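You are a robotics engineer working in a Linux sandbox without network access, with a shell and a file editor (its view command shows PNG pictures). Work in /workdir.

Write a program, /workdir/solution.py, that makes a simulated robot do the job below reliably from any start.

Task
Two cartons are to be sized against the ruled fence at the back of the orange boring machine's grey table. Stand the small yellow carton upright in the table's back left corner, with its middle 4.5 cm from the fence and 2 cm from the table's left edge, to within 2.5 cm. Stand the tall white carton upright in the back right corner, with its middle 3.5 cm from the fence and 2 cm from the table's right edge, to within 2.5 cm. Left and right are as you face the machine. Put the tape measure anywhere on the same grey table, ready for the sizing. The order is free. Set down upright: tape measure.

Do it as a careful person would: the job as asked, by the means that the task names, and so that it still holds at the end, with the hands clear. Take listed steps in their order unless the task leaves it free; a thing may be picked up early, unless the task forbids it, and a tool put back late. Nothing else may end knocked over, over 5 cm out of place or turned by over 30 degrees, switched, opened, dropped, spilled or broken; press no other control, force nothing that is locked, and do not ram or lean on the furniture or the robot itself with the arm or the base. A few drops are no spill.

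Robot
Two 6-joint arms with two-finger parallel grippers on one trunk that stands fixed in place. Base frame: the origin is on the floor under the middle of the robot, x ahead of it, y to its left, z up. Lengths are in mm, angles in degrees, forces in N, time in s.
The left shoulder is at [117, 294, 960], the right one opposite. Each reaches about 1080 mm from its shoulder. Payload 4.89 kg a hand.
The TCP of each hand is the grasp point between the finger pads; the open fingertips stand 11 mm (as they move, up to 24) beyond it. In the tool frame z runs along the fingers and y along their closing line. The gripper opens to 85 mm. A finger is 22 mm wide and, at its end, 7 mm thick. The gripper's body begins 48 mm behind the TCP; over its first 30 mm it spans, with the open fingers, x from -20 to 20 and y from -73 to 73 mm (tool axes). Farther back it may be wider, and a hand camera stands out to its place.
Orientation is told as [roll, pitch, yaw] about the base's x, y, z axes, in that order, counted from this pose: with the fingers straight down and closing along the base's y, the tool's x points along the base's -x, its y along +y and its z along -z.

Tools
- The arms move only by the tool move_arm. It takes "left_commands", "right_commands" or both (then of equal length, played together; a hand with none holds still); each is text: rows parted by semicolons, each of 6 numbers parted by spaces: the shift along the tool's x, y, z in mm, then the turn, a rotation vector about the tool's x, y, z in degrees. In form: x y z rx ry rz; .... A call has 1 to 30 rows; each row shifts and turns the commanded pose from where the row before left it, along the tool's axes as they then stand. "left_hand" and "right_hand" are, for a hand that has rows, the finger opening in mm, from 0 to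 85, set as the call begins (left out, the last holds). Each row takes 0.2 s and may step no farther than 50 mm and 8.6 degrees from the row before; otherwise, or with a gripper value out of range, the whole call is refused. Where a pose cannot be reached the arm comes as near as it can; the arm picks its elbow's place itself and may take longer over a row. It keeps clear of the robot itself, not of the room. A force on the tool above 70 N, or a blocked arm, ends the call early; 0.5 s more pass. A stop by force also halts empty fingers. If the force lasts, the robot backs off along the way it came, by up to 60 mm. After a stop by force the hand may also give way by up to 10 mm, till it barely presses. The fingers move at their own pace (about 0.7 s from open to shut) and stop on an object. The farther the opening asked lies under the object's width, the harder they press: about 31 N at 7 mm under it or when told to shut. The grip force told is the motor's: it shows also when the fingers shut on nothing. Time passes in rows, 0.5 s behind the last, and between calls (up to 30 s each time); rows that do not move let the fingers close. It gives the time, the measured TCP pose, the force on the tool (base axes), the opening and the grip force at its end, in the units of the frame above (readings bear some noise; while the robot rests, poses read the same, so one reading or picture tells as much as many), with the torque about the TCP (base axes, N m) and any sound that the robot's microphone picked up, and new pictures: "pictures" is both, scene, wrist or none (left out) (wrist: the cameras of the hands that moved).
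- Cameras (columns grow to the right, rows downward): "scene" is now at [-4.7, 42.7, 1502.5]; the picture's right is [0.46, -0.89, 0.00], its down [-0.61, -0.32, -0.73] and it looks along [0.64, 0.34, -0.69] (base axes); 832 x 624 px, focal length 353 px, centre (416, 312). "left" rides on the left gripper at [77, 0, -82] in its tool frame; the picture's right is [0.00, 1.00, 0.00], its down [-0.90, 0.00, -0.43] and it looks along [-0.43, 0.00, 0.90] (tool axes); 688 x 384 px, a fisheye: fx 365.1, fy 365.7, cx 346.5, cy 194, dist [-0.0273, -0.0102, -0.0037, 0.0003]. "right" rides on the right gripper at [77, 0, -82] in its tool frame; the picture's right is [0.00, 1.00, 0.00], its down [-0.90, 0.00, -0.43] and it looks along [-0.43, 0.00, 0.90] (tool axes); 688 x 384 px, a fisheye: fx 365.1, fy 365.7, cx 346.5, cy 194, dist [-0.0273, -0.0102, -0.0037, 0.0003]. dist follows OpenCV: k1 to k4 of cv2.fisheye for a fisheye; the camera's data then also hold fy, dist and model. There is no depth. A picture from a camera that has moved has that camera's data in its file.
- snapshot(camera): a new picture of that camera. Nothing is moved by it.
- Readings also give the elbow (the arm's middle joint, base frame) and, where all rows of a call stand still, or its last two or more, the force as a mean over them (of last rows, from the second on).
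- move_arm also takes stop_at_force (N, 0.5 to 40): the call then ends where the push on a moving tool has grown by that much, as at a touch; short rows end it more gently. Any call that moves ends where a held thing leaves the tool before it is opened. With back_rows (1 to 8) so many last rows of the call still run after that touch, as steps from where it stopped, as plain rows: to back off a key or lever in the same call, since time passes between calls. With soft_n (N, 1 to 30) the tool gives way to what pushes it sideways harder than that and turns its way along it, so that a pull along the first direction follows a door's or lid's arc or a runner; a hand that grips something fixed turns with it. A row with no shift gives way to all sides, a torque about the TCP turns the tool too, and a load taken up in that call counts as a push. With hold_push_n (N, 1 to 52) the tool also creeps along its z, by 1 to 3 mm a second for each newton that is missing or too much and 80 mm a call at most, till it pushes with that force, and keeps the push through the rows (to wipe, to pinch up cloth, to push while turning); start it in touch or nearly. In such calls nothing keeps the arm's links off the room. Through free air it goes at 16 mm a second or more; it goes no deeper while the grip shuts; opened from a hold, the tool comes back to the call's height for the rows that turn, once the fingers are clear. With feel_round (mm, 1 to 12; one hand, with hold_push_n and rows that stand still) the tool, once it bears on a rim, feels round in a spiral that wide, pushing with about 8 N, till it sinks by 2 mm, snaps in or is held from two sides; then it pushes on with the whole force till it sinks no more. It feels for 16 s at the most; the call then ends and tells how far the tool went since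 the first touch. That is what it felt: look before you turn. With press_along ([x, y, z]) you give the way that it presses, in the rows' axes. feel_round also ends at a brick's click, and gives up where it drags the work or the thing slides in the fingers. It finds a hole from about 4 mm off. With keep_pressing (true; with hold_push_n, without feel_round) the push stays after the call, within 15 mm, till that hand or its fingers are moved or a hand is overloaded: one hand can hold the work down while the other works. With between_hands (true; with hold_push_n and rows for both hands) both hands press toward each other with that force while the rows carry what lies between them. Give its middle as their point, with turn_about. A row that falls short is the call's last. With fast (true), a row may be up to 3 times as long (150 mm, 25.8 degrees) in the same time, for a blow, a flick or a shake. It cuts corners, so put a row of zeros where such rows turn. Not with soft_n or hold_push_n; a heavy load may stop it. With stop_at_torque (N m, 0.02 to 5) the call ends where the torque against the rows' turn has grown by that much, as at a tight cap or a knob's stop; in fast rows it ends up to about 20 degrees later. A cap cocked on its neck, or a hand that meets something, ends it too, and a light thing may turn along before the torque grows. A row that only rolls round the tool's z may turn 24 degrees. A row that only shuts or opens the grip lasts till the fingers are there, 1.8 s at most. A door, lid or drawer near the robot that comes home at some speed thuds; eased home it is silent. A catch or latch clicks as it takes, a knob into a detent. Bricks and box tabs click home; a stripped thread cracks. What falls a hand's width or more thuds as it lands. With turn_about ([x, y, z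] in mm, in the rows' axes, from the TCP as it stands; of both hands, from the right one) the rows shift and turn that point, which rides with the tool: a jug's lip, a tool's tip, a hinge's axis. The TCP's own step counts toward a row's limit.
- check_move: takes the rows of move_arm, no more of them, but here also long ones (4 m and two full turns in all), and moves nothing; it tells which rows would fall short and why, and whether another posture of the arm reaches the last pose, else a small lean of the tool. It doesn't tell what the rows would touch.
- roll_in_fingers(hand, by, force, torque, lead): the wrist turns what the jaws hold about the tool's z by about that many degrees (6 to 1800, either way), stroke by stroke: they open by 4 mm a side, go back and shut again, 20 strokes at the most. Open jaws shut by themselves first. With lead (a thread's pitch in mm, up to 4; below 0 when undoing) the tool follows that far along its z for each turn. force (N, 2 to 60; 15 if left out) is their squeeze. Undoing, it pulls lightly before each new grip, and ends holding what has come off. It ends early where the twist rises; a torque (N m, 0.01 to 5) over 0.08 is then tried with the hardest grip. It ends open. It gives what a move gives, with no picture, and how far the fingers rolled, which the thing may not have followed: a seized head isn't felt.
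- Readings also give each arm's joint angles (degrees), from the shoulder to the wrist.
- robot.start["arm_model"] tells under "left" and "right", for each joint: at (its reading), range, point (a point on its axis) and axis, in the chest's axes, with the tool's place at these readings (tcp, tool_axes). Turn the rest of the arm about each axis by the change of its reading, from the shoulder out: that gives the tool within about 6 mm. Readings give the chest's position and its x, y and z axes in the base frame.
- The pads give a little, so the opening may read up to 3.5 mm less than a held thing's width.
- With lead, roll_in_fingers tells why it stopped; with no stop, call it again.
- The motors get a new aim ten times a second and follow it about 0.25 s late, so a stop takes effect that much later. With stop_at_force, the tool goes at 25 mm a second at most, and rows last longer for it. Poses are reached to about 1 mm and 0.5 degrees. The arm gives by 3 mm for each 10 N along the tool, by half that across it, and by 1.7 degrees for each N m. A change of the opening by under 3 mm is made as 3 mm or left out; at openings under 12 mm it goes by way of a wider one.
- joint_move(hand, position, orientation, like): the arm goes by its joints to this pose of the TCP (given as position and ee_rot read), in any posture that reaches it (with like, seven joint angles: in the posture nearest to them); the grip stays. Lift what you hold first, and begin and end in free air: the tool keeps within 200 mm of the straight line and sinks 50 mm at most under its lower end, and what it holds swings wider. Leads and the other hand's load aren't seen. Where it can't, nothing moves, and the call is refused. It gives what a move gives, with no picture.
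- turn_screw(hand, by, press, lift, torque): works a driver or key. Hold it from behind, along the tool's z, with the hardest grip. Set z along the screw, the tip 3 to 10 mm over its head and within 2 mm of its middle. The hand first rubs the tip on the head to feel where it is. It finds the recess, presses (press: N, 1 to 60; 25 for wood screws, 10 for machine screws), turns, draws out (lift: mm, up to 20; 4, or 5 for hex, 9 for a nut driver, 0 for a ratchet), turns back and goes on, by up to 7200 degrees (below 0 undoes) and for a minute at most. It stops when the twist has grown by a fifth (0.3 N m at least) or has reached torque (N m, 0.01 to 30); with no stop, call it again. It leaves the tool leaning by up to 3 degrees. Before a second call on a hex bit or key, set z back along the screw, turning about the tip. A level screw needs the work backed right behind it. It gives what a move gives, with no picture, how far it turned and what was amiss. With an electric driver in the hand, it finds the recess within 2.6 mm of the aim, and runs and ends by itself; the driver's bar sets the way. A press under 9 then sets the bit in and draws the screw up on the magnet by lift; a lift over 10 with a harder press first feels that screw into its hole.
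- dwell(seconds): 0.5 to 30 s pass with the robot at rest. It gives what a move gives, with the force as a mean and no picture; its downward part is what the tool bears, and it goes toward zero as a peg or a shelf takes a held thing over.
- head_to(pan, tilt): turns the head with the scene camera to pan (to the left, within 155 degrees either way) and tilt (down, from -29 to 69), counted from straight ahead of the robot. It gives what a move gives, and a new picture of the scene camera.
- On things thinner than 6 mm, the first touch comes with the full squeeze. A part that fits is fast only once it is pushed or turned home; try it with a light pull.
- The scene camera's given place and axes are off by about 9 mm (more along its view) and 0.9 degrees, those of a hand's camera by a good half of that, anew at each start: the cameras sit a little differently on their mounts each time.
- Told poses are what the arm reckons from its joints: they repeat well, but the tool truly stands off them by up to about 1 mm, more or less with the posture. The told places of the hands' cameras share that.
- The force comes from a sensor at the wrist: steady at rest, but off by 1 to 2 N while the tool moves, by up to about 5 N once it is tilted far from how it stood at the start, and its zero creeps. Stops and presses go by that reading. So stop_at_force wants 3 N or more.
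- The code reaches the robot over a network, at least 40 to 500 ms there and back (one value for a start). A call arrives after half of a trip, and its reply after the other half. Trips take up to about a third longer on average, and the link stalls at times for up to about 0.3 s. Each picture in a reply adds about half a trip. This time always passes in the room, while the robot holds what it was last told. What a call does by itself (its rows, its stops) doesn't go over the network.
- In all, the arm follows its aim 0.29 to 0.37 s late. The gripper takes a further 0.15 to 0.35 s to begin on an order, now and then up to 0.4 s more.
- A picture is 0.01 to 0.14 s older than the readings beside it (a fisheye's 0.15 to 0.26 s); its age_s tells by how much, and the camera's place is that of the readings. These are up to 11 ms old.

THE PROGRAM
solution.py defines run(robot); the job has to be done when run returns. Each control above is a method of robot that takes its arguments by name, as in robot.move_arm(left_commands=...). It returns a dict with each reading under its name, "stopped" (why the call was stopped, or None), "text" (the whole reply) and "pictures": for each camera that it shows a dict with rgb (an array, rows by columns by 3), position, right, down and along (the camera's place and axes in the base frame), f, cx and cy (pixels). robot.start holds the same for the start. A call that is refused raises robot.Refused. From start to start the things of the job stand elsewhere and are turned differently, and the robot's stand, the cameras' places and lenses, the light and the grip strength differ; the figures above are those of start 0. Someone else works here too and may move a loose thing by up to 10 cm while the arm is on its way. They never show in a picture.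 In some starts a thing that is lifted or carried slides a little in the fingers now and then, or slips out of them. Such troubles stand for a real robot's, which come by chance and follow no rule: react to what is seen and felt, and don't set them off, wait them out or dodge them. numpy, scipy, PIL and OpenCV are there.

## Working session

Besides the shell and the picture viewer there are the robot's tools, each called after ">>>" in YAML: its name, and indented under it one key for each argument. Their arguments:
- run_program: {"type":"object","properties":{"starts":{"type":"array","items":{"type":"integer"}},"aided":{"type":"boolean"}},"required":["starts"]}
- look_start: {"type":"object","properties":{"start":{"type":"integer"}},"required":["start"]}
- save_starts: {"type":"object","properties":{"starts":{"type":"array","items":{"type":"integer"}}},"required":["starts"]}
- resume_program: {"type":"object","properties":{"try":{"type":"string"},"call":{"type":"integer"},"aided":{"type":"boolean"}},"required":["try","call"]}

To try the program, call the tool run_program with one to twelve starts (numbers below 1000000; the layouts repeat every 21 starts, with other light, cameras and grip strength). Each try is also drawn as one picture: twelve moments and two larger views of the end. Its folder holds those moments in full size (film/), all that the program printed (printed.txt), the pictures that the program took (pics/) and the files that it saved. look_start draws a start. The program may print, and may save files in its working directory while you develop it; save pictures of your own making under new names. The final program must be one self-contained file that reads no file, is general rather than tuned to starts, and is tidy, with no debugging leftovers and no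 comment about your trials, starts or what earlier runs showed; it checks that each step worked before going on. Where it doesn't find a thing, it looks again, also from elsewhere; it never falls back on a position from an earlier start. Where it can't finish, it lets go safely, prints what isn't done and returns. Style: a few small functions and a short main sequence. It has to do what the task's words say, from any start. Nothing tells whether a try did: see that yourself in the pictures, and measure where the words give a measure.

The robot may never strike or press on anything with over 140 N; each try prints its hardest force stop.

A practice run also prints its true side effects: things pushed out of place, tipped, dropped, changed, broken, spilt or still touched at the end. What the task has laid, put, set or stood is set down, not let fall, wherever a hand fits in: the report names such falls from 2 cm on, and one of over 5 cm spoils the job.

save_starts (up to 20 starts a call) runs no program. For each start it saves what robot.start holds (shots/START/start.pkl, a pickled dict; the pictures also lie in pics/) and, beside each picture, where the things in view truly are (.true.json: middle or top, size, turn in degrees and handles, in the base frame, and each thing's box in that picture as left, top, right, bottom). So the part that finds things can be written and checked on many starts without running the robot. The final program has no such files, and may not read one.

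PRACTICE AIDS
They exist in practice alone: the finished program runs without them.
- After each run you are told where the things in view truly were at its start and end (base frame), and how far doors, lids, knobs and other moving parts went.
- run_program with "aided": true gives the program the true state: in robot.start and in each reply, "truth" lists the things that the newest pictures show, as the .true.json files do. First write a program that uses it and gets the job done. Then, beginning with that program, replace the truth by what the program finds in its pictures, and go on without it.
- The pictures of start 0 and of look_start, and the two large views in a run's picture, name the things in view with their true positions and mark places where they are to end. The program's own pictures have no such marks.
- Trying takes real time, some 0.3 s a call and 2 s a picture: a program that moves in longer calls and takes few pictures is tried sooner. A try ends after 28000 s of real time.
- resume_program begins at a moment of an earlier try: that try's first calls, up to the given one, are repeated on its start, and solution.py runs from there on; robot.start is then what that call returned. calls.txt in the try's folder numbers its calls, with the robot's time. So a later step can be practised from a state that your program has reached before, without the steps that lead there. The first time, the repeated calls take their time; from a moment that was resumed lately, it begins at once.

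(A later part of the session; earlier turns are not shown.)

View /tmp/m1.png

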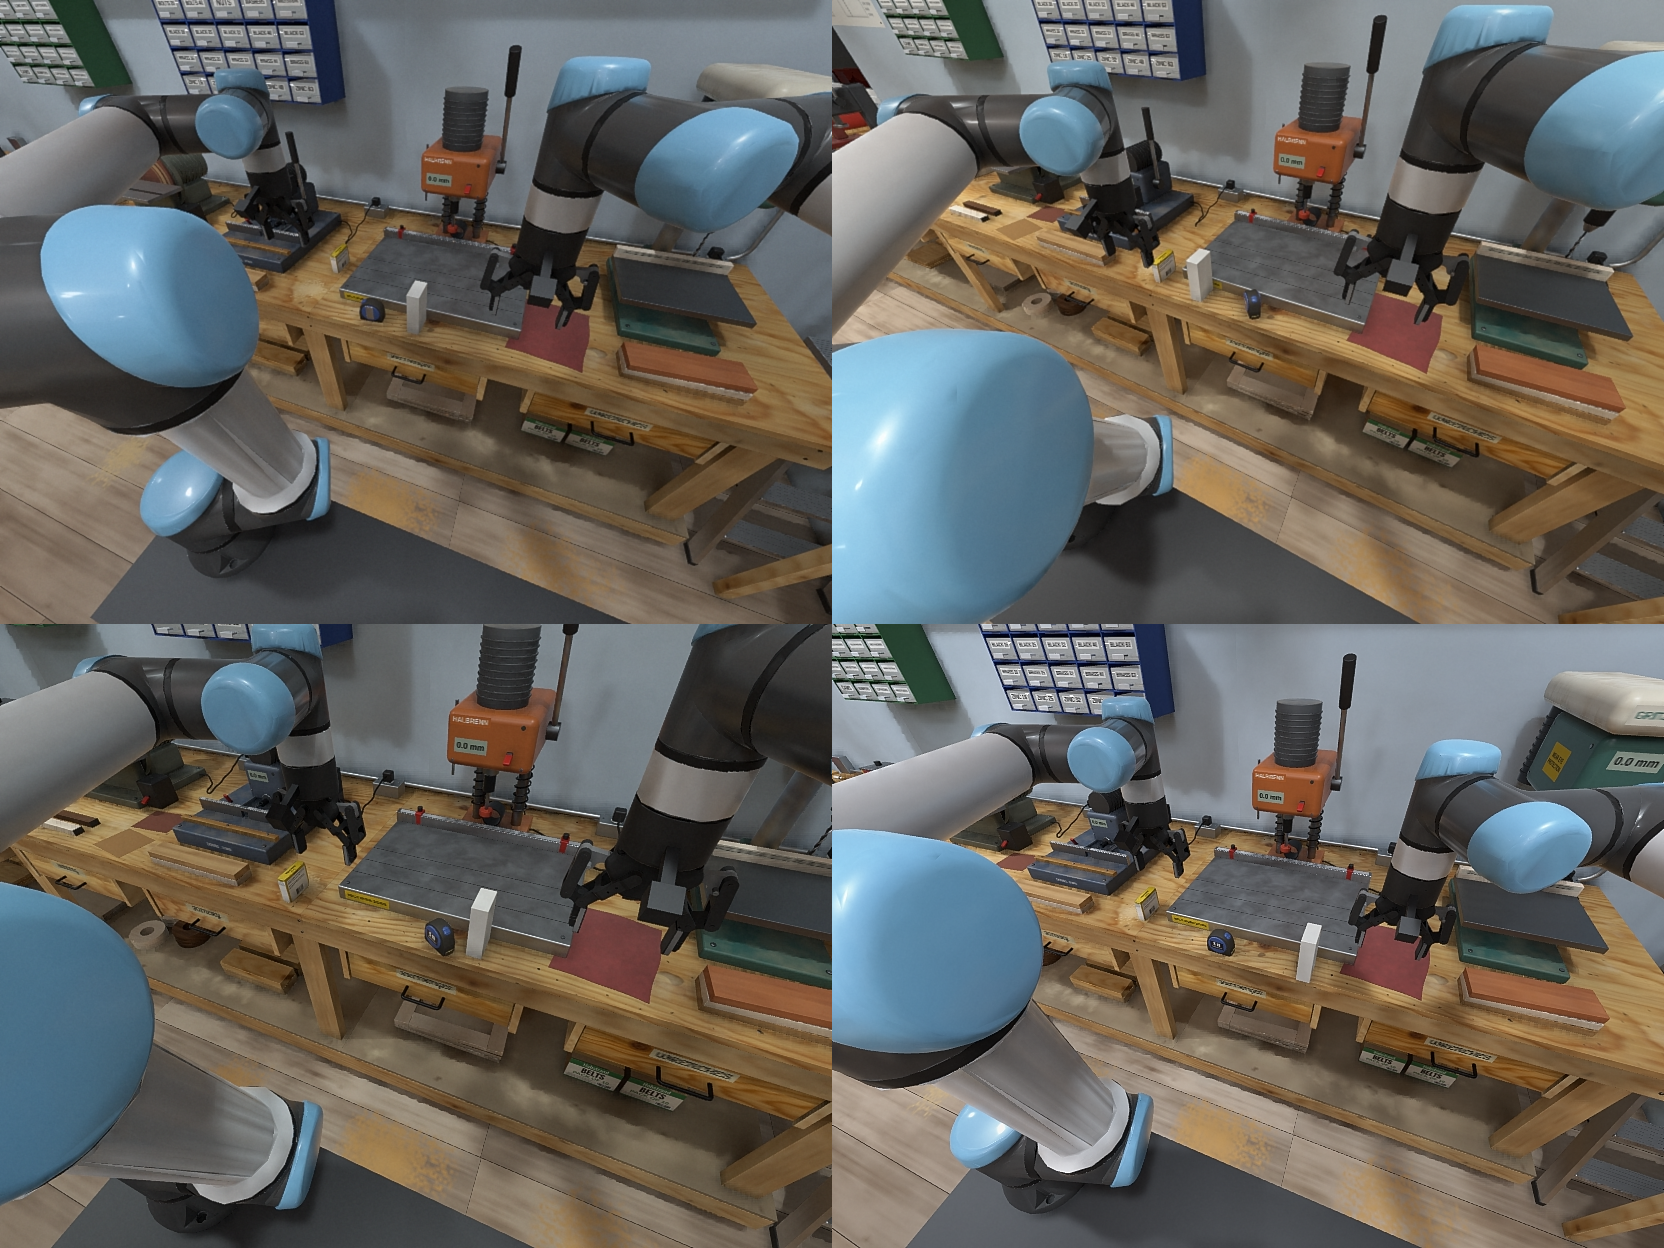

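View /tmp/m2.png

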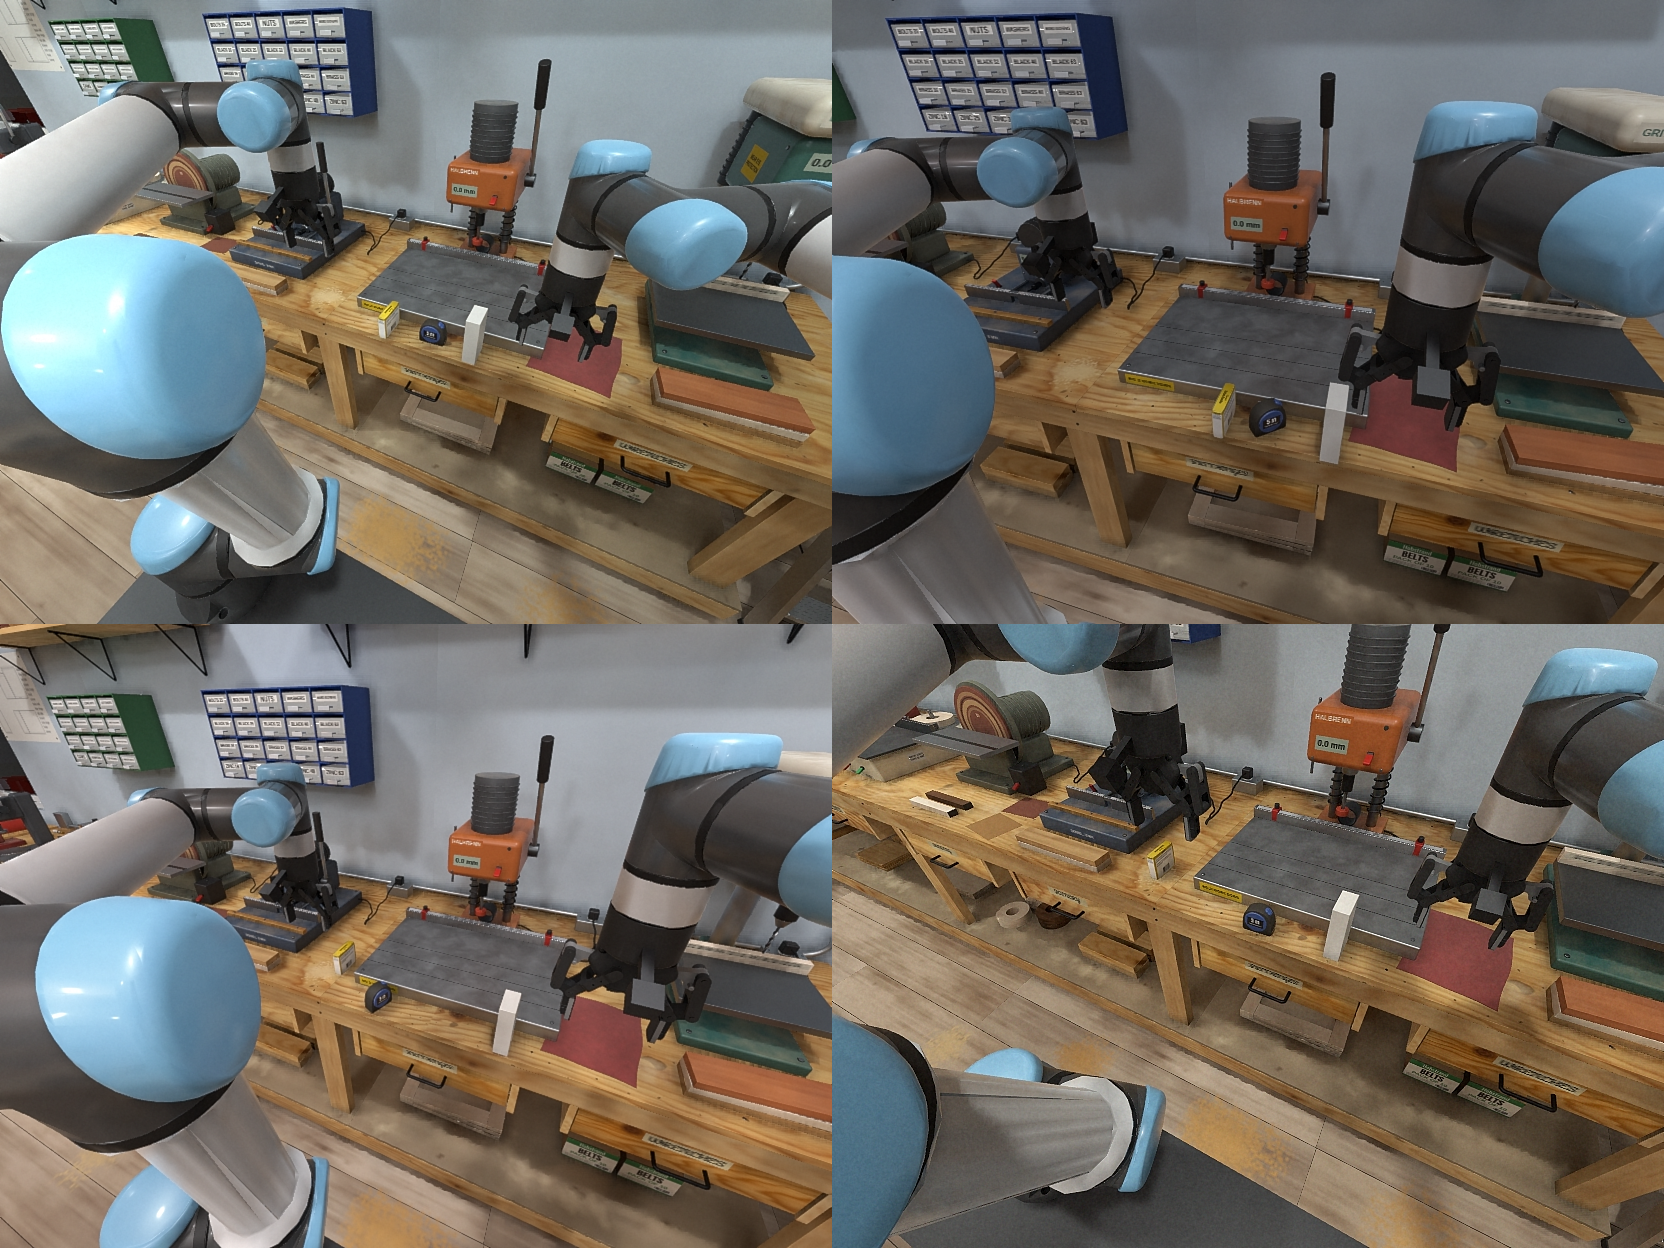

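```bash
mkdir -p /workdir/dev; cd /workdir; cat > dev/base.py <<'EOF'
import numpy as np, cv2, pickle
from scipy.spatial.transform import Rotation as Rot
DOWN=np.diag([-1.,1,-1])
def ori(pitch=0,yaw=0,roll=0):
    return Rot.from_euler('xyz',[roll,-pitch,yaw],degrees=True).as_matrix()@DOWN
def pose(r,h):
    return np.array(r[h+'_position'],float), Rot.from_euler('xyz',r[h+'_ee_rot'],degrees=True).as_matrix()@DOWN
def rows(p0,R0,p1,R1,step=45,turn=8):
    rv=Rot.from_matrix(R0.T@R1).as_rotvec()
    n=int(max(1,np.ceil(np.linalg.norm(p1-p0)/step),np.ceil(np.degrees(np.linalg.norm(rv))/turn)))
    out=[];R=R0
    for i in range(n):
        out.append(np.r_[R.T@(p1-p0)/n,np.degrees(rv)/n]); R=R@Rot.from_rotvec(rv/n).as_matrix()
    return out
def txt(rs): return '; '.join(' '.join('%.3f'%v for v in r) for r in rs)
class B:
    def __init__(s,robot): s.robot=robot; s.r=robot.start
    def go(s,h,p,R=None,step=45,**k):
        p0,R0=pose(s.r,h)
        if R is None: R=R0
        rs=rows(p0,R0,np.array(p,float),R,step)
        for i in range(0,len(rs),30):
            s.r=s.robot.move_arm(**{h+'_commands':txt(rs[i:i+30])},**k)
        print('go',h,np.round(p),'->',s.r[h+'_position'],s.r[h+'_ee_rot'],s.r[h+'_joint angles'],s.r[h+'_wrist_force'],s.r['stopped'],s.r['time_s'])
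        return s.r
    def grip(s,h,w):
        s.r=s.robot.move_arm(**{h+'_commands':'0 0 0 0 0 0',h+'_hand':w})
        print('grip',w,s.r[h+'_opening'],s.r[h+'_finger_force'],s.r[h+'_wrist_force'],s.r['stopped'],s.r['time_s'])
        return s.r
    def check(s,h,p,R):
        p0,R0=pose(s.r,h)
        return s.robot.check_move(**{h+'_commands':txt(rows(p0,R0,np.array(p,float),R,200,30))})
EOF
cat dev/base.py > solution.py; cat >> solution.py <<'EOF'
def run(robot):
    b=B(robot)
    for h in ('left','right'):
        for p in ([980,509,950],[985,-9,1000],[1035,41,1000]):
            for pitch in (30,45):
                r=b.check(h,p,ori(pitch)); print(h,p,pitch,{k:v for k,v in r.items() if k!='pictures'})
    b.go('right',[400,-350,1200],ori())
    b.go('left',[400,750,1200],ori())
    r=robot.head_to(pan=15,tilt=35); print(r['text'])
    b.go('left',[560,520,1200],ori(0)); robot.snapshot(camera='left')
    b.go('left',[700,520,1200],ori(0)); robot.snapshot(camera='left')
    b.go('left',[700,250,1200],ori(10)); r=robot.snapshot(camera='left'); print(r.keys(),r['text'])
    b.go('left',[600,200,1120],ori(0)); robot.snapshot(camera='left')
    b.go('left',[800,520,1100],ori(10)); robot.snapshot(camera='left')
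    b.go('left',[900,520,1050],ori(30)); robot.snapshot(camera='left')
    robot.snapshot(camera='scene')
    b.go('left',[600,520,1200],ori(0))
    b.go('right',[780,-30,1100],ori(10)); robot.snapshot(camera='right')
    b.go('right',[900,-30,1050],ori(45)); robot.snapshot(camera='right')
    robot.snapshot(camera='scene')
    b.go('right',[700,-30,1150],ori(45)); robot.snapshot(camera='right')
EOF
```

```text
(no output)
```

>>> run_program:
  starts: [0]
  aided: true

```text
start 0: the program ran to its end; ended at 35 s after 36 calls; force stops 0; side effects: none; picture: runs/003_start0/film.png
truly, at the start (base frame, mm): bouillon box middle [623.0, 483.0, 896.0], turned 180.0 degrees; hinge borer table top [910.0, 250.0, 900.0], turned -90.0 degrees; sash stop box middle [617.0, 107.0, 927.0], turned 180.0 degrees; tape measure middle [633.0, 226.0, 893.0], turned -64.0 degrees
truly, at the end (base frame, mm): bouillon box middle [623.0, 483.0, 896.0], turned 180.0 degrees; hinge borer table top [910.0, 250.0, 900.0], turned -90.0 degrees; sash stop box middle [617.0, 107.0, 927.0], turned 180.0 degrees; tape measure middle [633.0, 226.0, 893.0], turned -64.0 degrees; shop rag middle [747.0, -112.0, 861.0], its own corners [[637.0, 3.0, 861.0], [615.0, -195.0, 861.0], [850.0, -222.0, 861.0], [874.0, -24.0, 860.0]], 100% lying open; hinge borer power switch middle [909.0, 200.0, 1167.0], turned to -0.0 degrees (shut 0.0, open 50.0); hinge borer lever middle [999.0, 132.0, 1331.0], turned to -0.0 degrees (shut 0.0, open 65.0); hinge borer quill middle [985.0, 250.0, 1140.0], slid to -0.0 (shut 0.0, open 92.0); drill press power switch middle [849.0, -395.0, 1262.0], turned to -0.0 degrees (shut 0.0, open 50.0); hinge borer bit middle [985.0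, 250.0, 1055.0], turned to 0.0 degrees (shut 0.0, open 360.0); hinge borer right fence stop middle [1047.0, 40.0, 921.0], slid to 55.0 (shut 0.0, open 140.0); drill press bit middle [925.0, -410.0, 1167.0], turned to 0.0 degrees (shut 0.0, open 360.0); drill press quill middle [925.0, -410.0, 1235.0], slid to -0.0 (shut 0.0, open 85.0)
truly, parts that move: hinge borer power switch turns from 0 (shut) to 50 (open) degrees: -0 at the start, -0 to -0 on the way, -0 at the end; hinge borer quill slides from 0 (shut) to 92 (open) mm: -0 at the start, -0 to -0 on the way, -0 at the end; hinge borer bit turns from 0 (shut) to 360 (open) degrees: 0 at the start, 0 to 0 on the way, 0 at the end; hinge borer left fence stop slides from 0 (shut) to 140 (open) mm: 55 at the start, 55 to 55 on the way, 55 at the end; hinge borer lever turns from 0 (shut) to 65 (open) degrees: -0 at the start, -0 to -0 on the way, -0 at the end; dowel borer lever turns from 0 (shut) to 50 (open) degrees: -0 at the start, -0 to -0 on the way, -0 at the end; hinge borer right fence stop slides from 0 (shut) to 140 (open) mm: 55 at the start, 55 to 55 on the way, 55 at the end; drill press power switch turns from 0 (shut) to 50 (open) degrees: -0 at the start, -0 to -0 on the way, -0 at the end
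, 'yaw': -64.0, 'tilt': 1, 'foot_top_z': [860.0, 927.0]}]}
go right [ 400 -350 1200] -> [399.2, -349.6, 1200.0] [0.2, -0.1, 0.1] [-11.2, -22.5, 0.0, 99.3, 76.9, 89.8, -11.3] [0.8, 0.4, 0.2] None 4.5
go left [ 400  750 1200] -> [399.9, 750.0, 1199.8] [-0.2, -0.1, 0.0] [-60.7, -4.4, 0.0, 85.9, 81.3, 89.9, -60.7] [-0.3, -0.1, 0.3] None 6.6
time_s: 8.0
left_position: [399.9, 749.9, 1199.8]
left_ee_rot: [0.0, 0.0, 0.0]
left_wrist_force: [-0.1, 0.2, -0.2]
left_torque: [-0.03, 0.0, 0.0]
left_opening: 85.2
left_finger_force: 0.1
left_joint angles: [-60.6, -4.5, 0.0, 85.9, 81.4, 90.0, -60.6]
left_elbow: [50.1, 388.2, 1384.1]
right_position: [399.5, -349.5, 1199.9]
right_ee_rot: [-0.1, 0.0, 0.0]
right_wrist_force: [0.7, -0.3, -0.3]
right_torque: [0.05, 0.12, 0.01]
right_opening: 85.2
right_finger_force: 0.1
right_joint angles: [-11.0, -22.4, 0.0, 99.3, 76.9, 90.1, -11.0]
right_elbow: [-97.9, -382.0, 1352.9]
chest position: [-0.2, -0.0, 959.9]
chest axes: [[1.0, 0.0, 0.0], [0.0, 1.0, 0.0], [0.0, 0.0, 1.0]]
head pan, tilt: [15.1, 35.0]
go left [ 560  520 1200] -> [559.9, 519.7, 1199.3] [0.2, 0.1, 0.0] [-26.4, 0.6, 0.0, 81.1, 81.7, 90.2, -26.4] [-0.2, 0.7, -0.5] None 10.4
go left [ 700  520 1200] -> [699.6, 520.0, 1200.4] [0.0, -0.2, 0.0] [-20.9, 20.7, 0.0, 56.9, 77.7, 89.9, -20.9] [0.1, 0.1, 0.0] None 13.2
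go left [ 700  250 1200] -> [700.9, 250.7, 1199.3] [-0.1, -9.7, 0.2] [3.3, 16.7, 0.0, 65.4, 91.7, 90.4, 3.4] [0.4, 0.8, -0.5] None 16.4
dict_keys(['stopped', 'text', 'taken', 'truth', 'pictures']) taken
go left [ 600  200 1120] -> [599.6, 200.6, 1119.6] [0.2, -0.4, -0.2] [8.9, 10.0, 0.0, 82.6, 92.9, 90.2, 8.7] [-0.2, 0.5, 0.0] None 18.3
go left [ 800  520 1100] -> [799.9, 518.7, 1098.2] [-0.2, -9.6, -0.2] [-19.0, 28.6, 0.0, 63.1, 100.7, 86.7, -19.0] [0.3, 0.9, -0.4] None 22.0
go left [ 900  520 1050] -> [900.0, 520.6, 1051.5] [0.0, -29.9, 0.1] [-18.6, 35.2, 0.0, 68.6, 132.5, 80.9, -16.1] [0.3, 1.7, -1.1] None 23.8
go left [ 600  520 1200] -> [599.2, 518.7, 1198.4] [0.2, -0.4, 0.0] [-24.5, 5.6, 0.0, 76.1, 82.2, 90.0, -24.5] [-0.5, 0.0, 0.3] None 26.9
go right [ 780  -30 1100] -> [780.2, -30.3, 1099.5] [0.2, -9.8, -0.3] [19.9, 41.7, 0.0, 41.8, 92.8, 93.2, 20.0] [0.7, 0.7, -1.4] None 30.3
go right [ 900  -30 1050] -> [900.0, -29.5, 1050.7] [-0.3, -45.0, 0.4] [20.3, 46.9, 0.0, 57.4, 147.4, 104.2, 14.4] [-0.4, 2.9, -2.2] None 32.4
go right [ 700  -30 1150] -> [700.6, -30.5, 1149.1] [-0.1, -45.3, 0.2] [27.0, 19.6, 0.0, 86.4, 148.0, 108.8, 19.6] [0.1, 2.9, -2.4] None 34.8
```

```bash
cd /workdir; ls runs/003_start0 runs/003_start0/pics; head -c 3500 runs/003_start0/printed.txt | sed "s/'truth'.*//"; grep -E "^(left|right) \[" runs/003_start0/printed.txt | sed "s/'truth'.*//" | cut -c1-420| tail -8
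cat > dev/mont.py <<'EOF'
import sys
from PIL import Image, ImageDraw
def mont(files,out,cols=2,scale=1.0):
    ims=[Image.open(f).convert('RGB') for f in files]
    w=int(max(i.width for i in ims)*scale);h=int(max(i.height for i in ims)*scale)
    M=Image.new('RGB',(w*cols,h*((len(ims)+cols-1)//cols)))
    for k,(i,f) in enumerate(zip(ims,files)):
        i=i.resize((int(i.width*scale),int(i.height*scale)),Image.LANCZOS)
        ImageDraw.Draw(i).text((3,3),'/'.join(f.split('/')[-3::2]),fill=(255,0,255))
        M.paste(i,((k%cols)*w,(k//cols)*h))
    M.save(out)
if __name__=='__main__': mont(sys.argv[4:],sys.argv[1],int(sys.argv[2]),float(sys.argv[3]))
EOF
python3 dev/mont.py /tmp/a.png 2 1 $(ls runs/003_start0/pics/*_left.png runs/003_start0/pics/*_right.png | grep -v 000_)
```

```text
runs/003_start0:
calls.txt
film
film.png
pics
printed.txt
solution.py

runs/003_start0/pics:
000_left.json
000_left.png
000_right.json
000_right.png
000_scene.json
000_scene.png
016_scene.json
016_scene.png
018_left.json
018_left.png
021_left.json
021_left.png
023_left.json
023_left.png
026_left.json
026_left.png
028_left.json
028_left.png
031_left.json
031_left.png
032_scene.json
032_scene.png
036_right.json
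036_right.png
038_right.json
038_right.png
039_scene.json
039_scene.png
041_right.json
041_right.png
left [980, 509, 950] 30 {'stopped': None, 'text': 'every row is in reach', 'every row is in reach': '', 
left [980, 509, 950] 45 {'stopped': None, 'text': 'every row is in reach', 'every row is in reach': '', 
left [985, -9, 1000] 30 {'stopped': None, 'text': 'left hand would fall short: row 4 (row 4: joint 3 at its end (1 is at the shoulder); short by 26.0 mm and 1.0 degrees; no clear posture reaches the last pose from here; it does with the tool turned by [-18.0, -21.0, -11.0] degrees about the base axes)', 'left hand would fall short': 'row 4 (row 4: joint 3 at its end (1 is at the shoulder); short by 26.0 mm and 1.0 degrees; no clear posture reaches the last pose from here; it does with the tool turned by [-18.0, -21.0, -11.0] degrees about the base axes)', 
left [985, -9, 1000] 45 {'stopped': None, 'text': 'every row is in reach', 'every row is in reach': '', 
left [1035, 41, 1000] 30 {'stopped': None, 'text': 'left hand would fall short: row 4 (row 4: joint 3 at its end (1 is at the shoulder); short by 57.0 mm and 2.0 degrees; no clear posture reaches the last pose from here)', 'left hand would fall short': 'row 4 (row 4: joint 3 at its end (1 is at the shoulder); short by 57.0 mm and 2.0 degrees; no clear posture reaches the last pose from here)', left [1035, 41, 1000] 30 {'stopped': None, 'text': 'left hand would fall short: row 4 (row 4: joint 3 at its end (1 is at the shoulder); short by 57.0 mm and 2.0 degrees; no clear posture reaches the last pose from here)', 'left hand would fall short': 'row 4 (row 4: joint 3 at its end (1 is at the shoulder); short by 57.0 mm and 2.0 degrees; no clear posture reaches the last pose from here)', 
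left [1035, 41, 1000] 45 {'stopped': None, 'text': 'every row is in reach', 'every row is in reach': '', 
right [980, 509, 950] 30 {'stopped': None, 'text': 'right hand would fall short: row 3, 4, 5 (row 3: joint 3 at its end (1 is at the shoulder); short by 107.0 mm and 4.0 degrees; no clear posture reaches the last pose from here)', 'right hand would fall short': 'row 3, 4, 5 (row 3: joint 3 at its end (1 is at the shoulder); short by 107.0 mm and 4.0 degrees; no clear posture reaches the last pose from here)', 
right [980, 509, 950] 45 {'stopped': None, 'text': 'right hand would fall short: row 3, 4, 5 (row 3: joint 3 at its end (1 is at the shoulder); short by 71.0 mm and 3.0 degrees; no clear posture reaches the last pose from here)', 'right hand would fall short': 'row 3, 4, 5 (row 3: joint 3 at its end (1 is at the shoulder); short by 71.0 mm and 3.0 degrees; no clear posture reaches the last pose from here)', 
right [985, -9, 1000] 30 {'stopped': None, 'text': 'right hand would fall short: row 4 (row 4: joint 3 at its end (1 is at the shoulder); short by 20.0 mm and 1.0 degrees; no clear posture reaches the last pose from here; it does with the tool turned by [18.0, -21.0, 11.0] degrees about the base axes)', 'right hand would fall short': 'row 4 (row 4: joint 3 at its end (1 is at the shoulder); short by 20.0 mm and 1.0 d
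right [985, -9, 1000] 45 {'stopped': None, 'text': 'every row is in reach', 'every row is in reach': '', 
right [1035, 41, 1000] 30 {'stopped': None, 'text': 'right hand would fall short: row 4 (row 4: joint 3 at its end (1 is at the shoulder); short by 128.0 mm and 6.0 degrees; no clear posture reaches the last pose from here)', 'right hand would fall short': 'row 4 (row 4: joint 3 at its end (1 is at the shoulder); short by 128.0 mm and 6.0 degrees; no clear posture reaches the last pose from here)', 
right [1035, 41, 1000] 45 {'stopped': None, 'text': 'right hand would fall short: row 4 (row 4: joint 3 at its end (1 is at the shoulder); short by 59.0 mm and 4.0 degrees; no clear posture reaches the last pose from here)', 'right hand would fall short': 'row 4 (row 4: joint 3 at its end (1 is at the shoulder); short by 59.0 mm and 4.0 degrees; no clear posture reaches the last pose from here)', 
```

View /tmp/a.png

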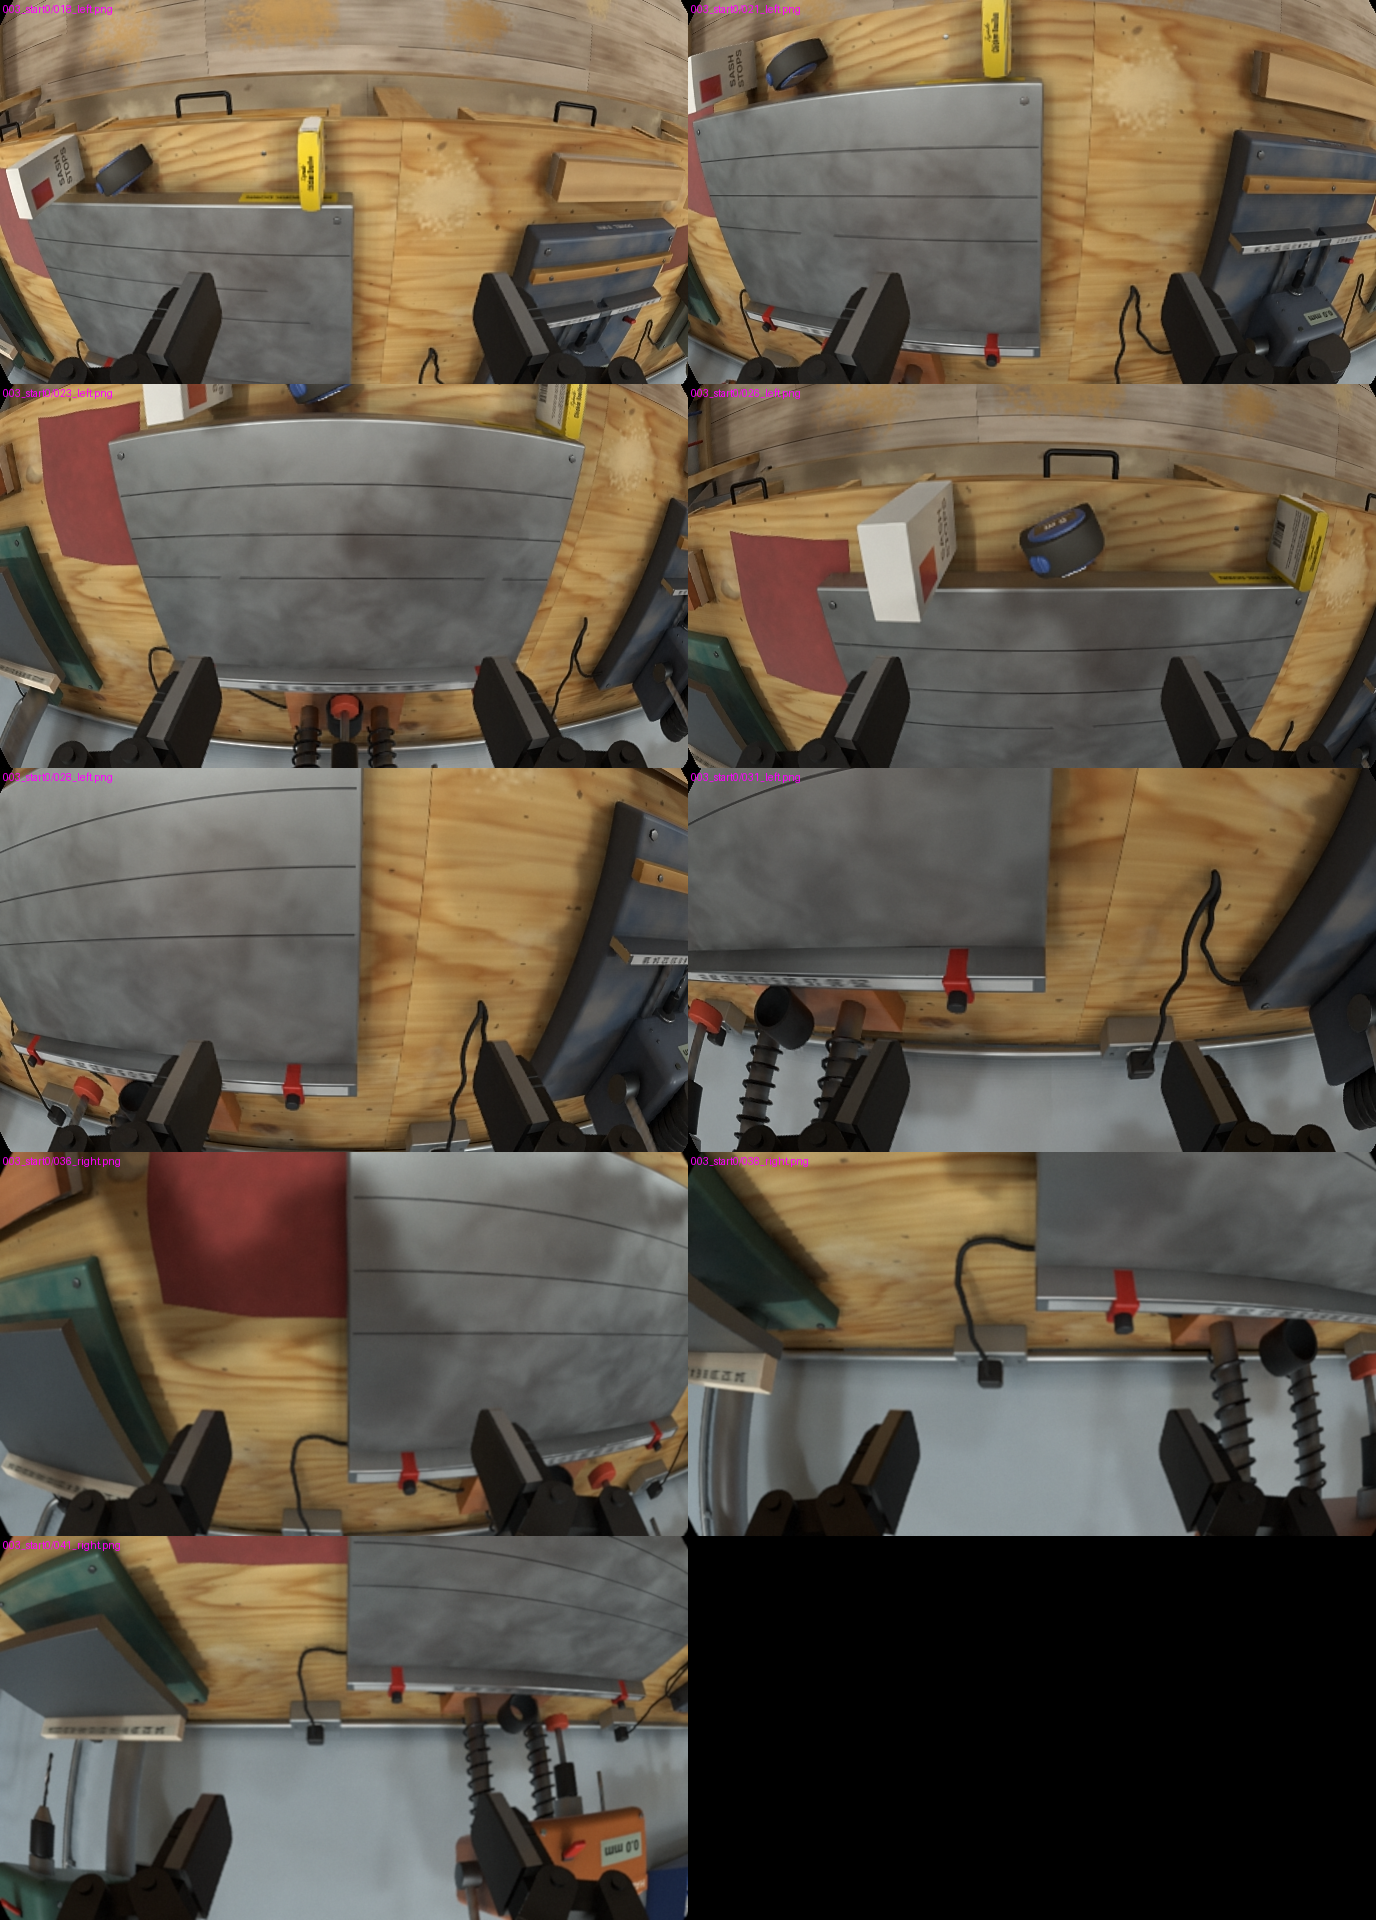

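```bash
cd /workdir; cat > dev/vis.py <<'EOF'
import numpy as np, cv2, json, glob
def load(png):
    d=json.load(open(png[:-4]+'.json'))
    d={k:(np.array(v) if isinstance(v,list) else v) for k,v in d.items()}
    d['rgb']=cv2.imread(png)[:,:,::-1].copy(); return d
def project(pic,P):
    c=(np.asarray(P,float)-pic['position'])@np.array([pic['right'],pic['down'],pic['along']]).T
    r=np.hypot(c[...,0],c[...,1])+1e-9
    if 'dist' in pic:
        t=np.arctan2(r,c[...,2]); s=t*np.polyval([*pic['dist'][::-1],1],t*t)/r
    else: s=1/np.maximum(c[...,2],1e-3)
    return np.stack([pic['cx']+pic['f']*s*c[...,0],pic['cy']+pic.get('fy',pic['f'])*s*c[...,1]],-1)
def ortho(pic,z,x0=540,x1=1140,y0=-150,y1=650,res=1.0,grid=True):
    X,Y=np.meshgrid(np.arange(x1,x0,-res),np.arange(y1,y0,-res),indexing='ij')
    uv=project(pic,np.stack([X,Y,X*0+z],-1)).astype(np.float32)
    im=cv2.remap(pic['rgb'],uv[...,0],uv[...,1],cv2.INTER_LINEAR)
    if grid:
        for x in range(int(np.ceil(x0/50)*50),x1,50):
            for y in range(int(np.ceil(y0/50)*50),y1,50):
                cv2.drawMarker(im,(int((y1-y)/res),int((x1-x)/res)),(0,255,0),0,5)
            cv2.putText(im,str(x),(0,int((x1-x)/res)),0,.35,(0,255,255))
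        for y in range(int(np.ceil(y0/50)*50),y1,50): cv2.putText(im,str(y),(int((y1-y)/res),10),0,.35,(0,255,255))
    return im
def save(f,im): cv2.imwrite(f,np.ascontiguousarray(im[:,:,::-1]))
EOF
cd dev; python3 -c "
from vis import *
d='../runs/003_start0/pics/'
a=[ortho(load(d+f+'.png'),900) for f in ['023_left','016_scene','028_left','036_right']]
save('/tmp/a.png',np.vstack([np.hstack(a[:2]),np.hstack(a[2:])]))
"; cd ..; python3 dev/mont.py /tmp/b.png 2 1 runs/003_start0/pics/016_scene.png runs/003_start0/pics/032_scene.png
```

```text
(no output)
```

View /tmp/a.png

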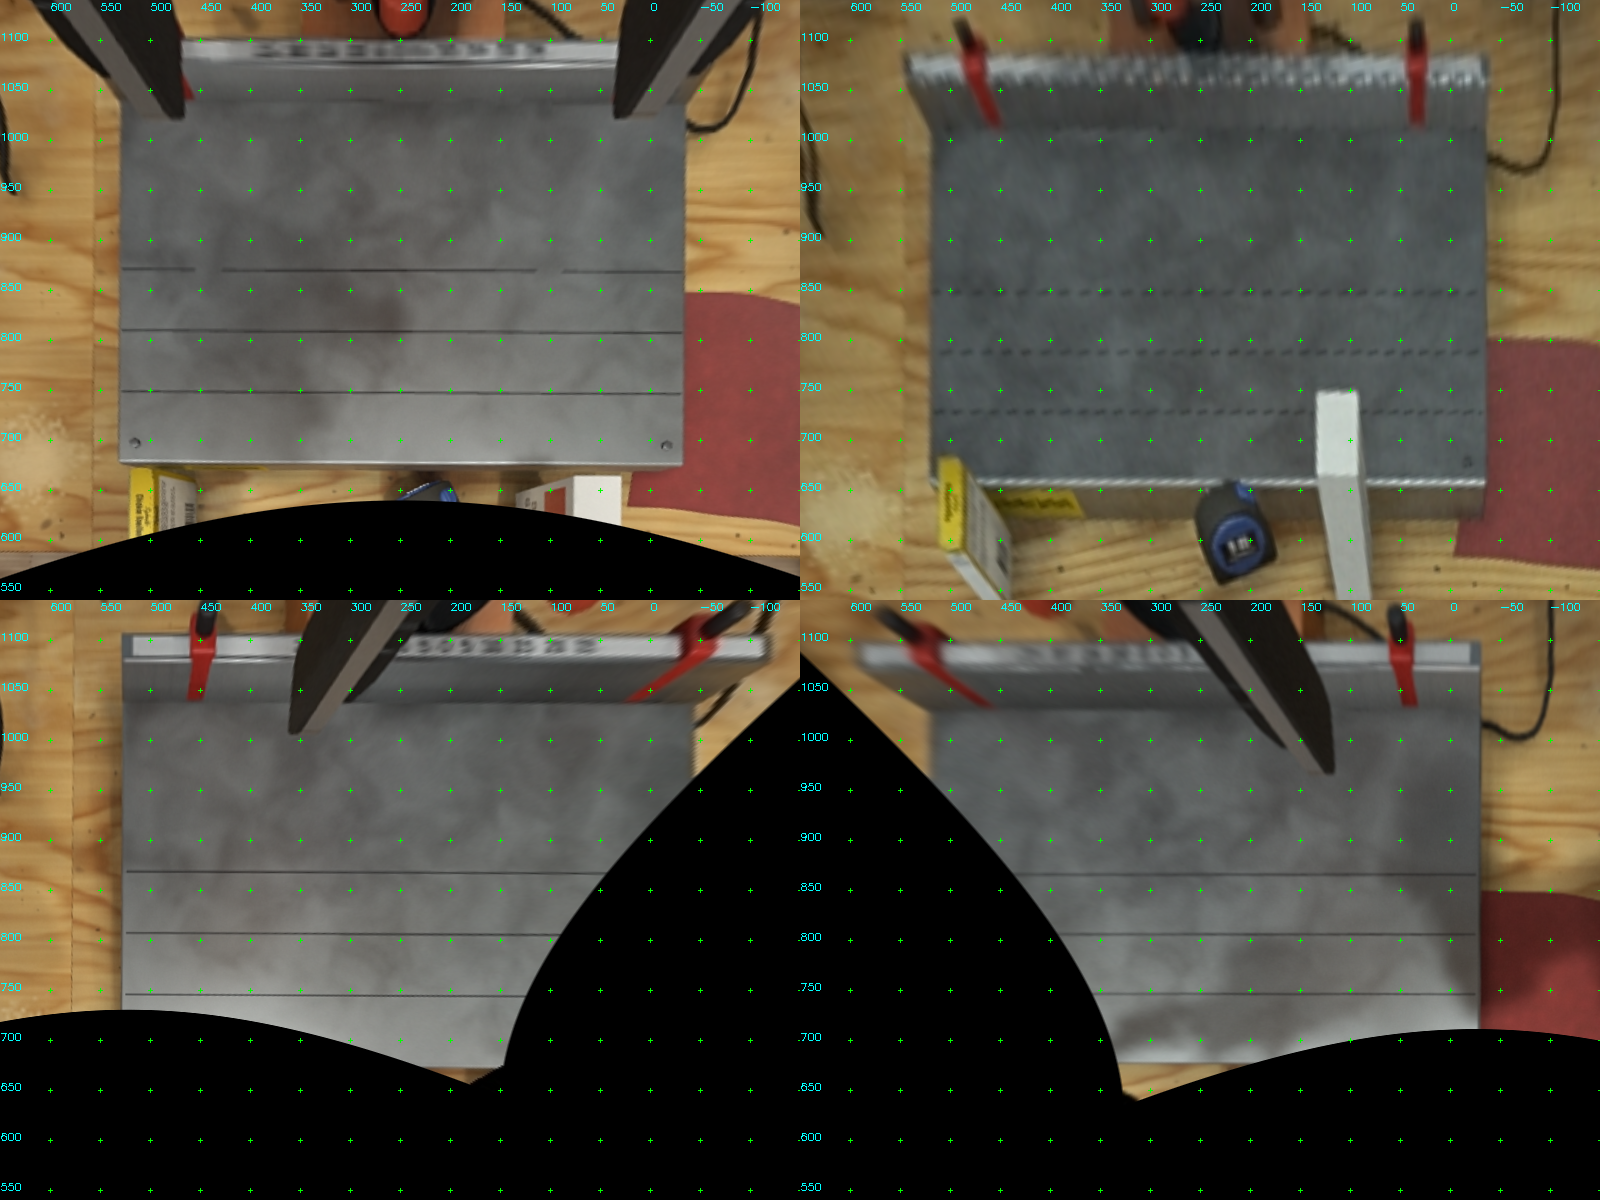

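View /tmp/b.png

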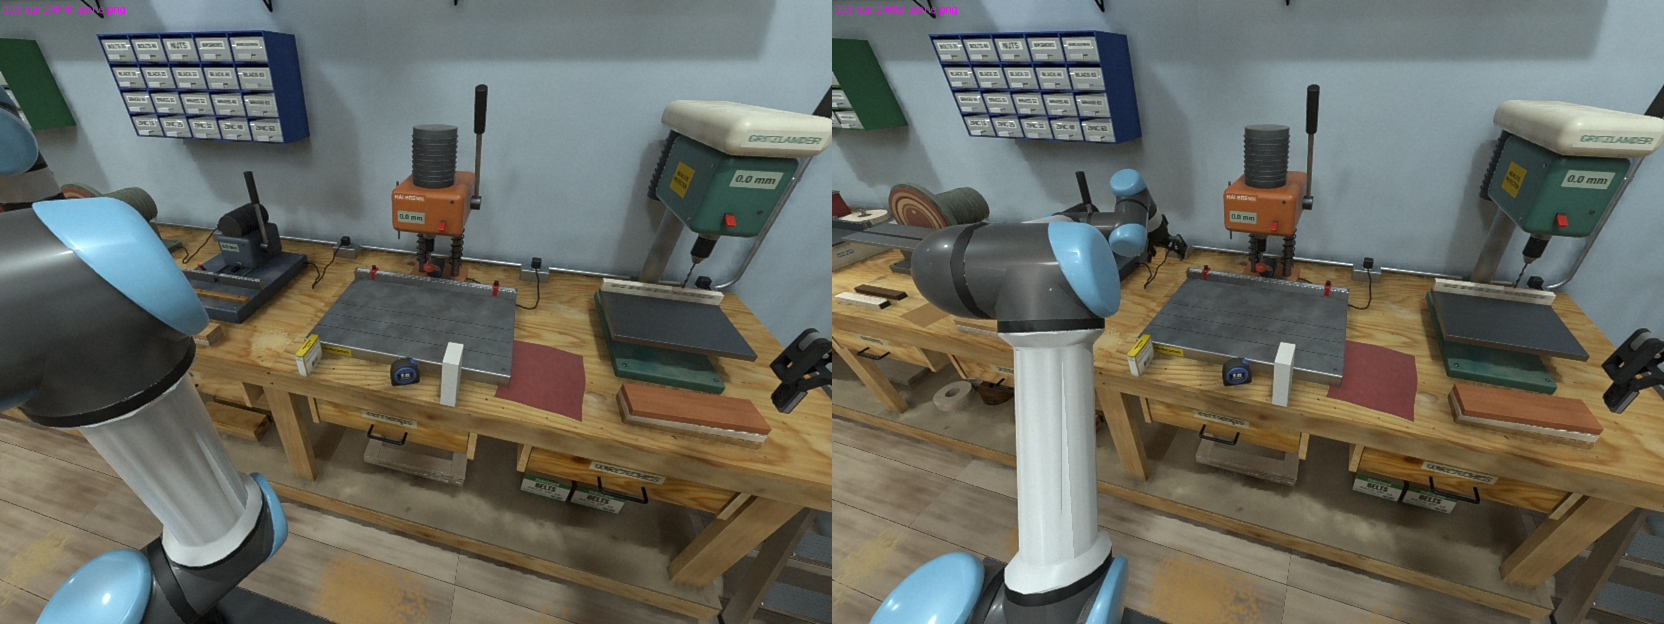

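```bash
cd /workdir; cat > dev/aided1.py <<'EOF'
NAMES={'white':'sash stop box','yellow':'bouillon box','tape':'tape measure'}
LOG=[]
def run(robot):
    b=B(robot); T={}
    def upd(r,tag):
        for t in r['truth']: T[t['name']]=t
        for c,p in r['pictures'].items(): LOG.append((tag,c,{k:v for k,v in p.items()},r['truth'],{k:v for k,v in b.r.items() if k not in('pictures','truth','text','arm_model')}))
        print('   ',tag,[(t['name'][:4],t['centre'],t['yaw'],t['tilt']) for t in r['truth'] if t['name'] in NAMES.values()])
    def snap(tag,c='left'): upd(robot.snapshot(camera=c),tag)
    upd(robot.start,'start')
    b.go('right',[480,-250,1200],ori())
    b.go('left',[600,450,1250],ori()); snap('survey')
    snap('survey','right')
    b.go('left',[720,T['hinge borer table']['top'][1],1230],ori(5)); snap('table')
    tx,ty,tz=T['hinge borer table']['top']; fx=tx+122
    try:
      for n in ('white','tape','yellow'):
        t=T[NAMES[n]]; c=np.array(t['centre'])
        b.go('left',[min(c[0],780)+10,c[1],1100],ori(0),left_hand=85); snap(n+' top')
        for k in range(3):
            t=T[NAMES[n]]; c=np.array(t['centre']); L,W,H=t['size']
            yaw=(t['yaw']+90)%180-90
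            pitch={'white':45,'yellow':40,'tape':0}[n]
            R=ori(pitch,yaw); d=ori(0,yaw)@[-1,0,0]
            g=c+d*{'white':-6,'yellow':-8,'tape':0}[n]+[0,0,{'white':44,'yellow':18,'tape':14}[n]]
            if n!='white' and c[0]>tx-238-30 and c[1]<ty+280+50: g[2]=927
            b.go('left',g-R[:,2]*70+[0,0,20],R,left_hand=W+34); snap(n+' pre')
            if np.linalg.norm(T[NAMES[n]]['centre']-c)<3: break
            print('MOVED')
        b.go('left',g-R[:,2]*50,R)
        b.go('left',g,R,stop_at_force=8); snap(n+' at')
        b.grip('left',W-4); snap(n+' grip')
        off=R.T@(g-c)
        up=g+[0,0,65]
        b.go('left',up,R,step=25); snap(n+' lifted'); print(b.r['left_opening'],b.r['left_finger_force'])
        goal=np.array({'white':[fx-41,ty-280+24,tz+H/2],'yellow':[fx-50,ty+280-22,tz+H/2],'tape':[tx-85,ty+100,tz+H/2]}[n])
        if n=='tape' and goal[0]>850: goal[0]=850
        R2=ori(pitch,0); p=goal+R2@off
        if n=='white': b.go('left',[up[0]+60,up[1],up[2]],R2,step=25)
        b.go('left',[p[0]-40,p[1],p[2]+25],R2,step=25); snap(n+' carried'); print(b.r['left_opening'],b.r['left_finger_force'])
        snap(n+' carried','scene')
        b.go('left',p+[0,0,22],R2,step=25)
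        b.go('left',p-[0,0,8],R2,step=4,stop_at_force=4); snap(n+' down')
        b.grip('left',W+25); snap(n+' open')
        p=pose(b.r,'left')[0]
        b.go('left',p-R2[:,2]*70,R2,step=25); snap(n+' back')
        b.go('left',[min(p[0]-120,780),p[1],1110],ori(10),left_hand=85); snap(n+' after')
      b.go('left',[720,ty,1230],ori(5)); snap('end')
    finally:
      for l in LOG: l[2]['rgb']=cv2.imencode('.png',l[2]['rgb'])[1]
      pickle.dump(LOG,open('log.pkl','wb'))
EOF
cat dev/base.py dev/aided1.py > solution.py
```

```text
(no output)
```

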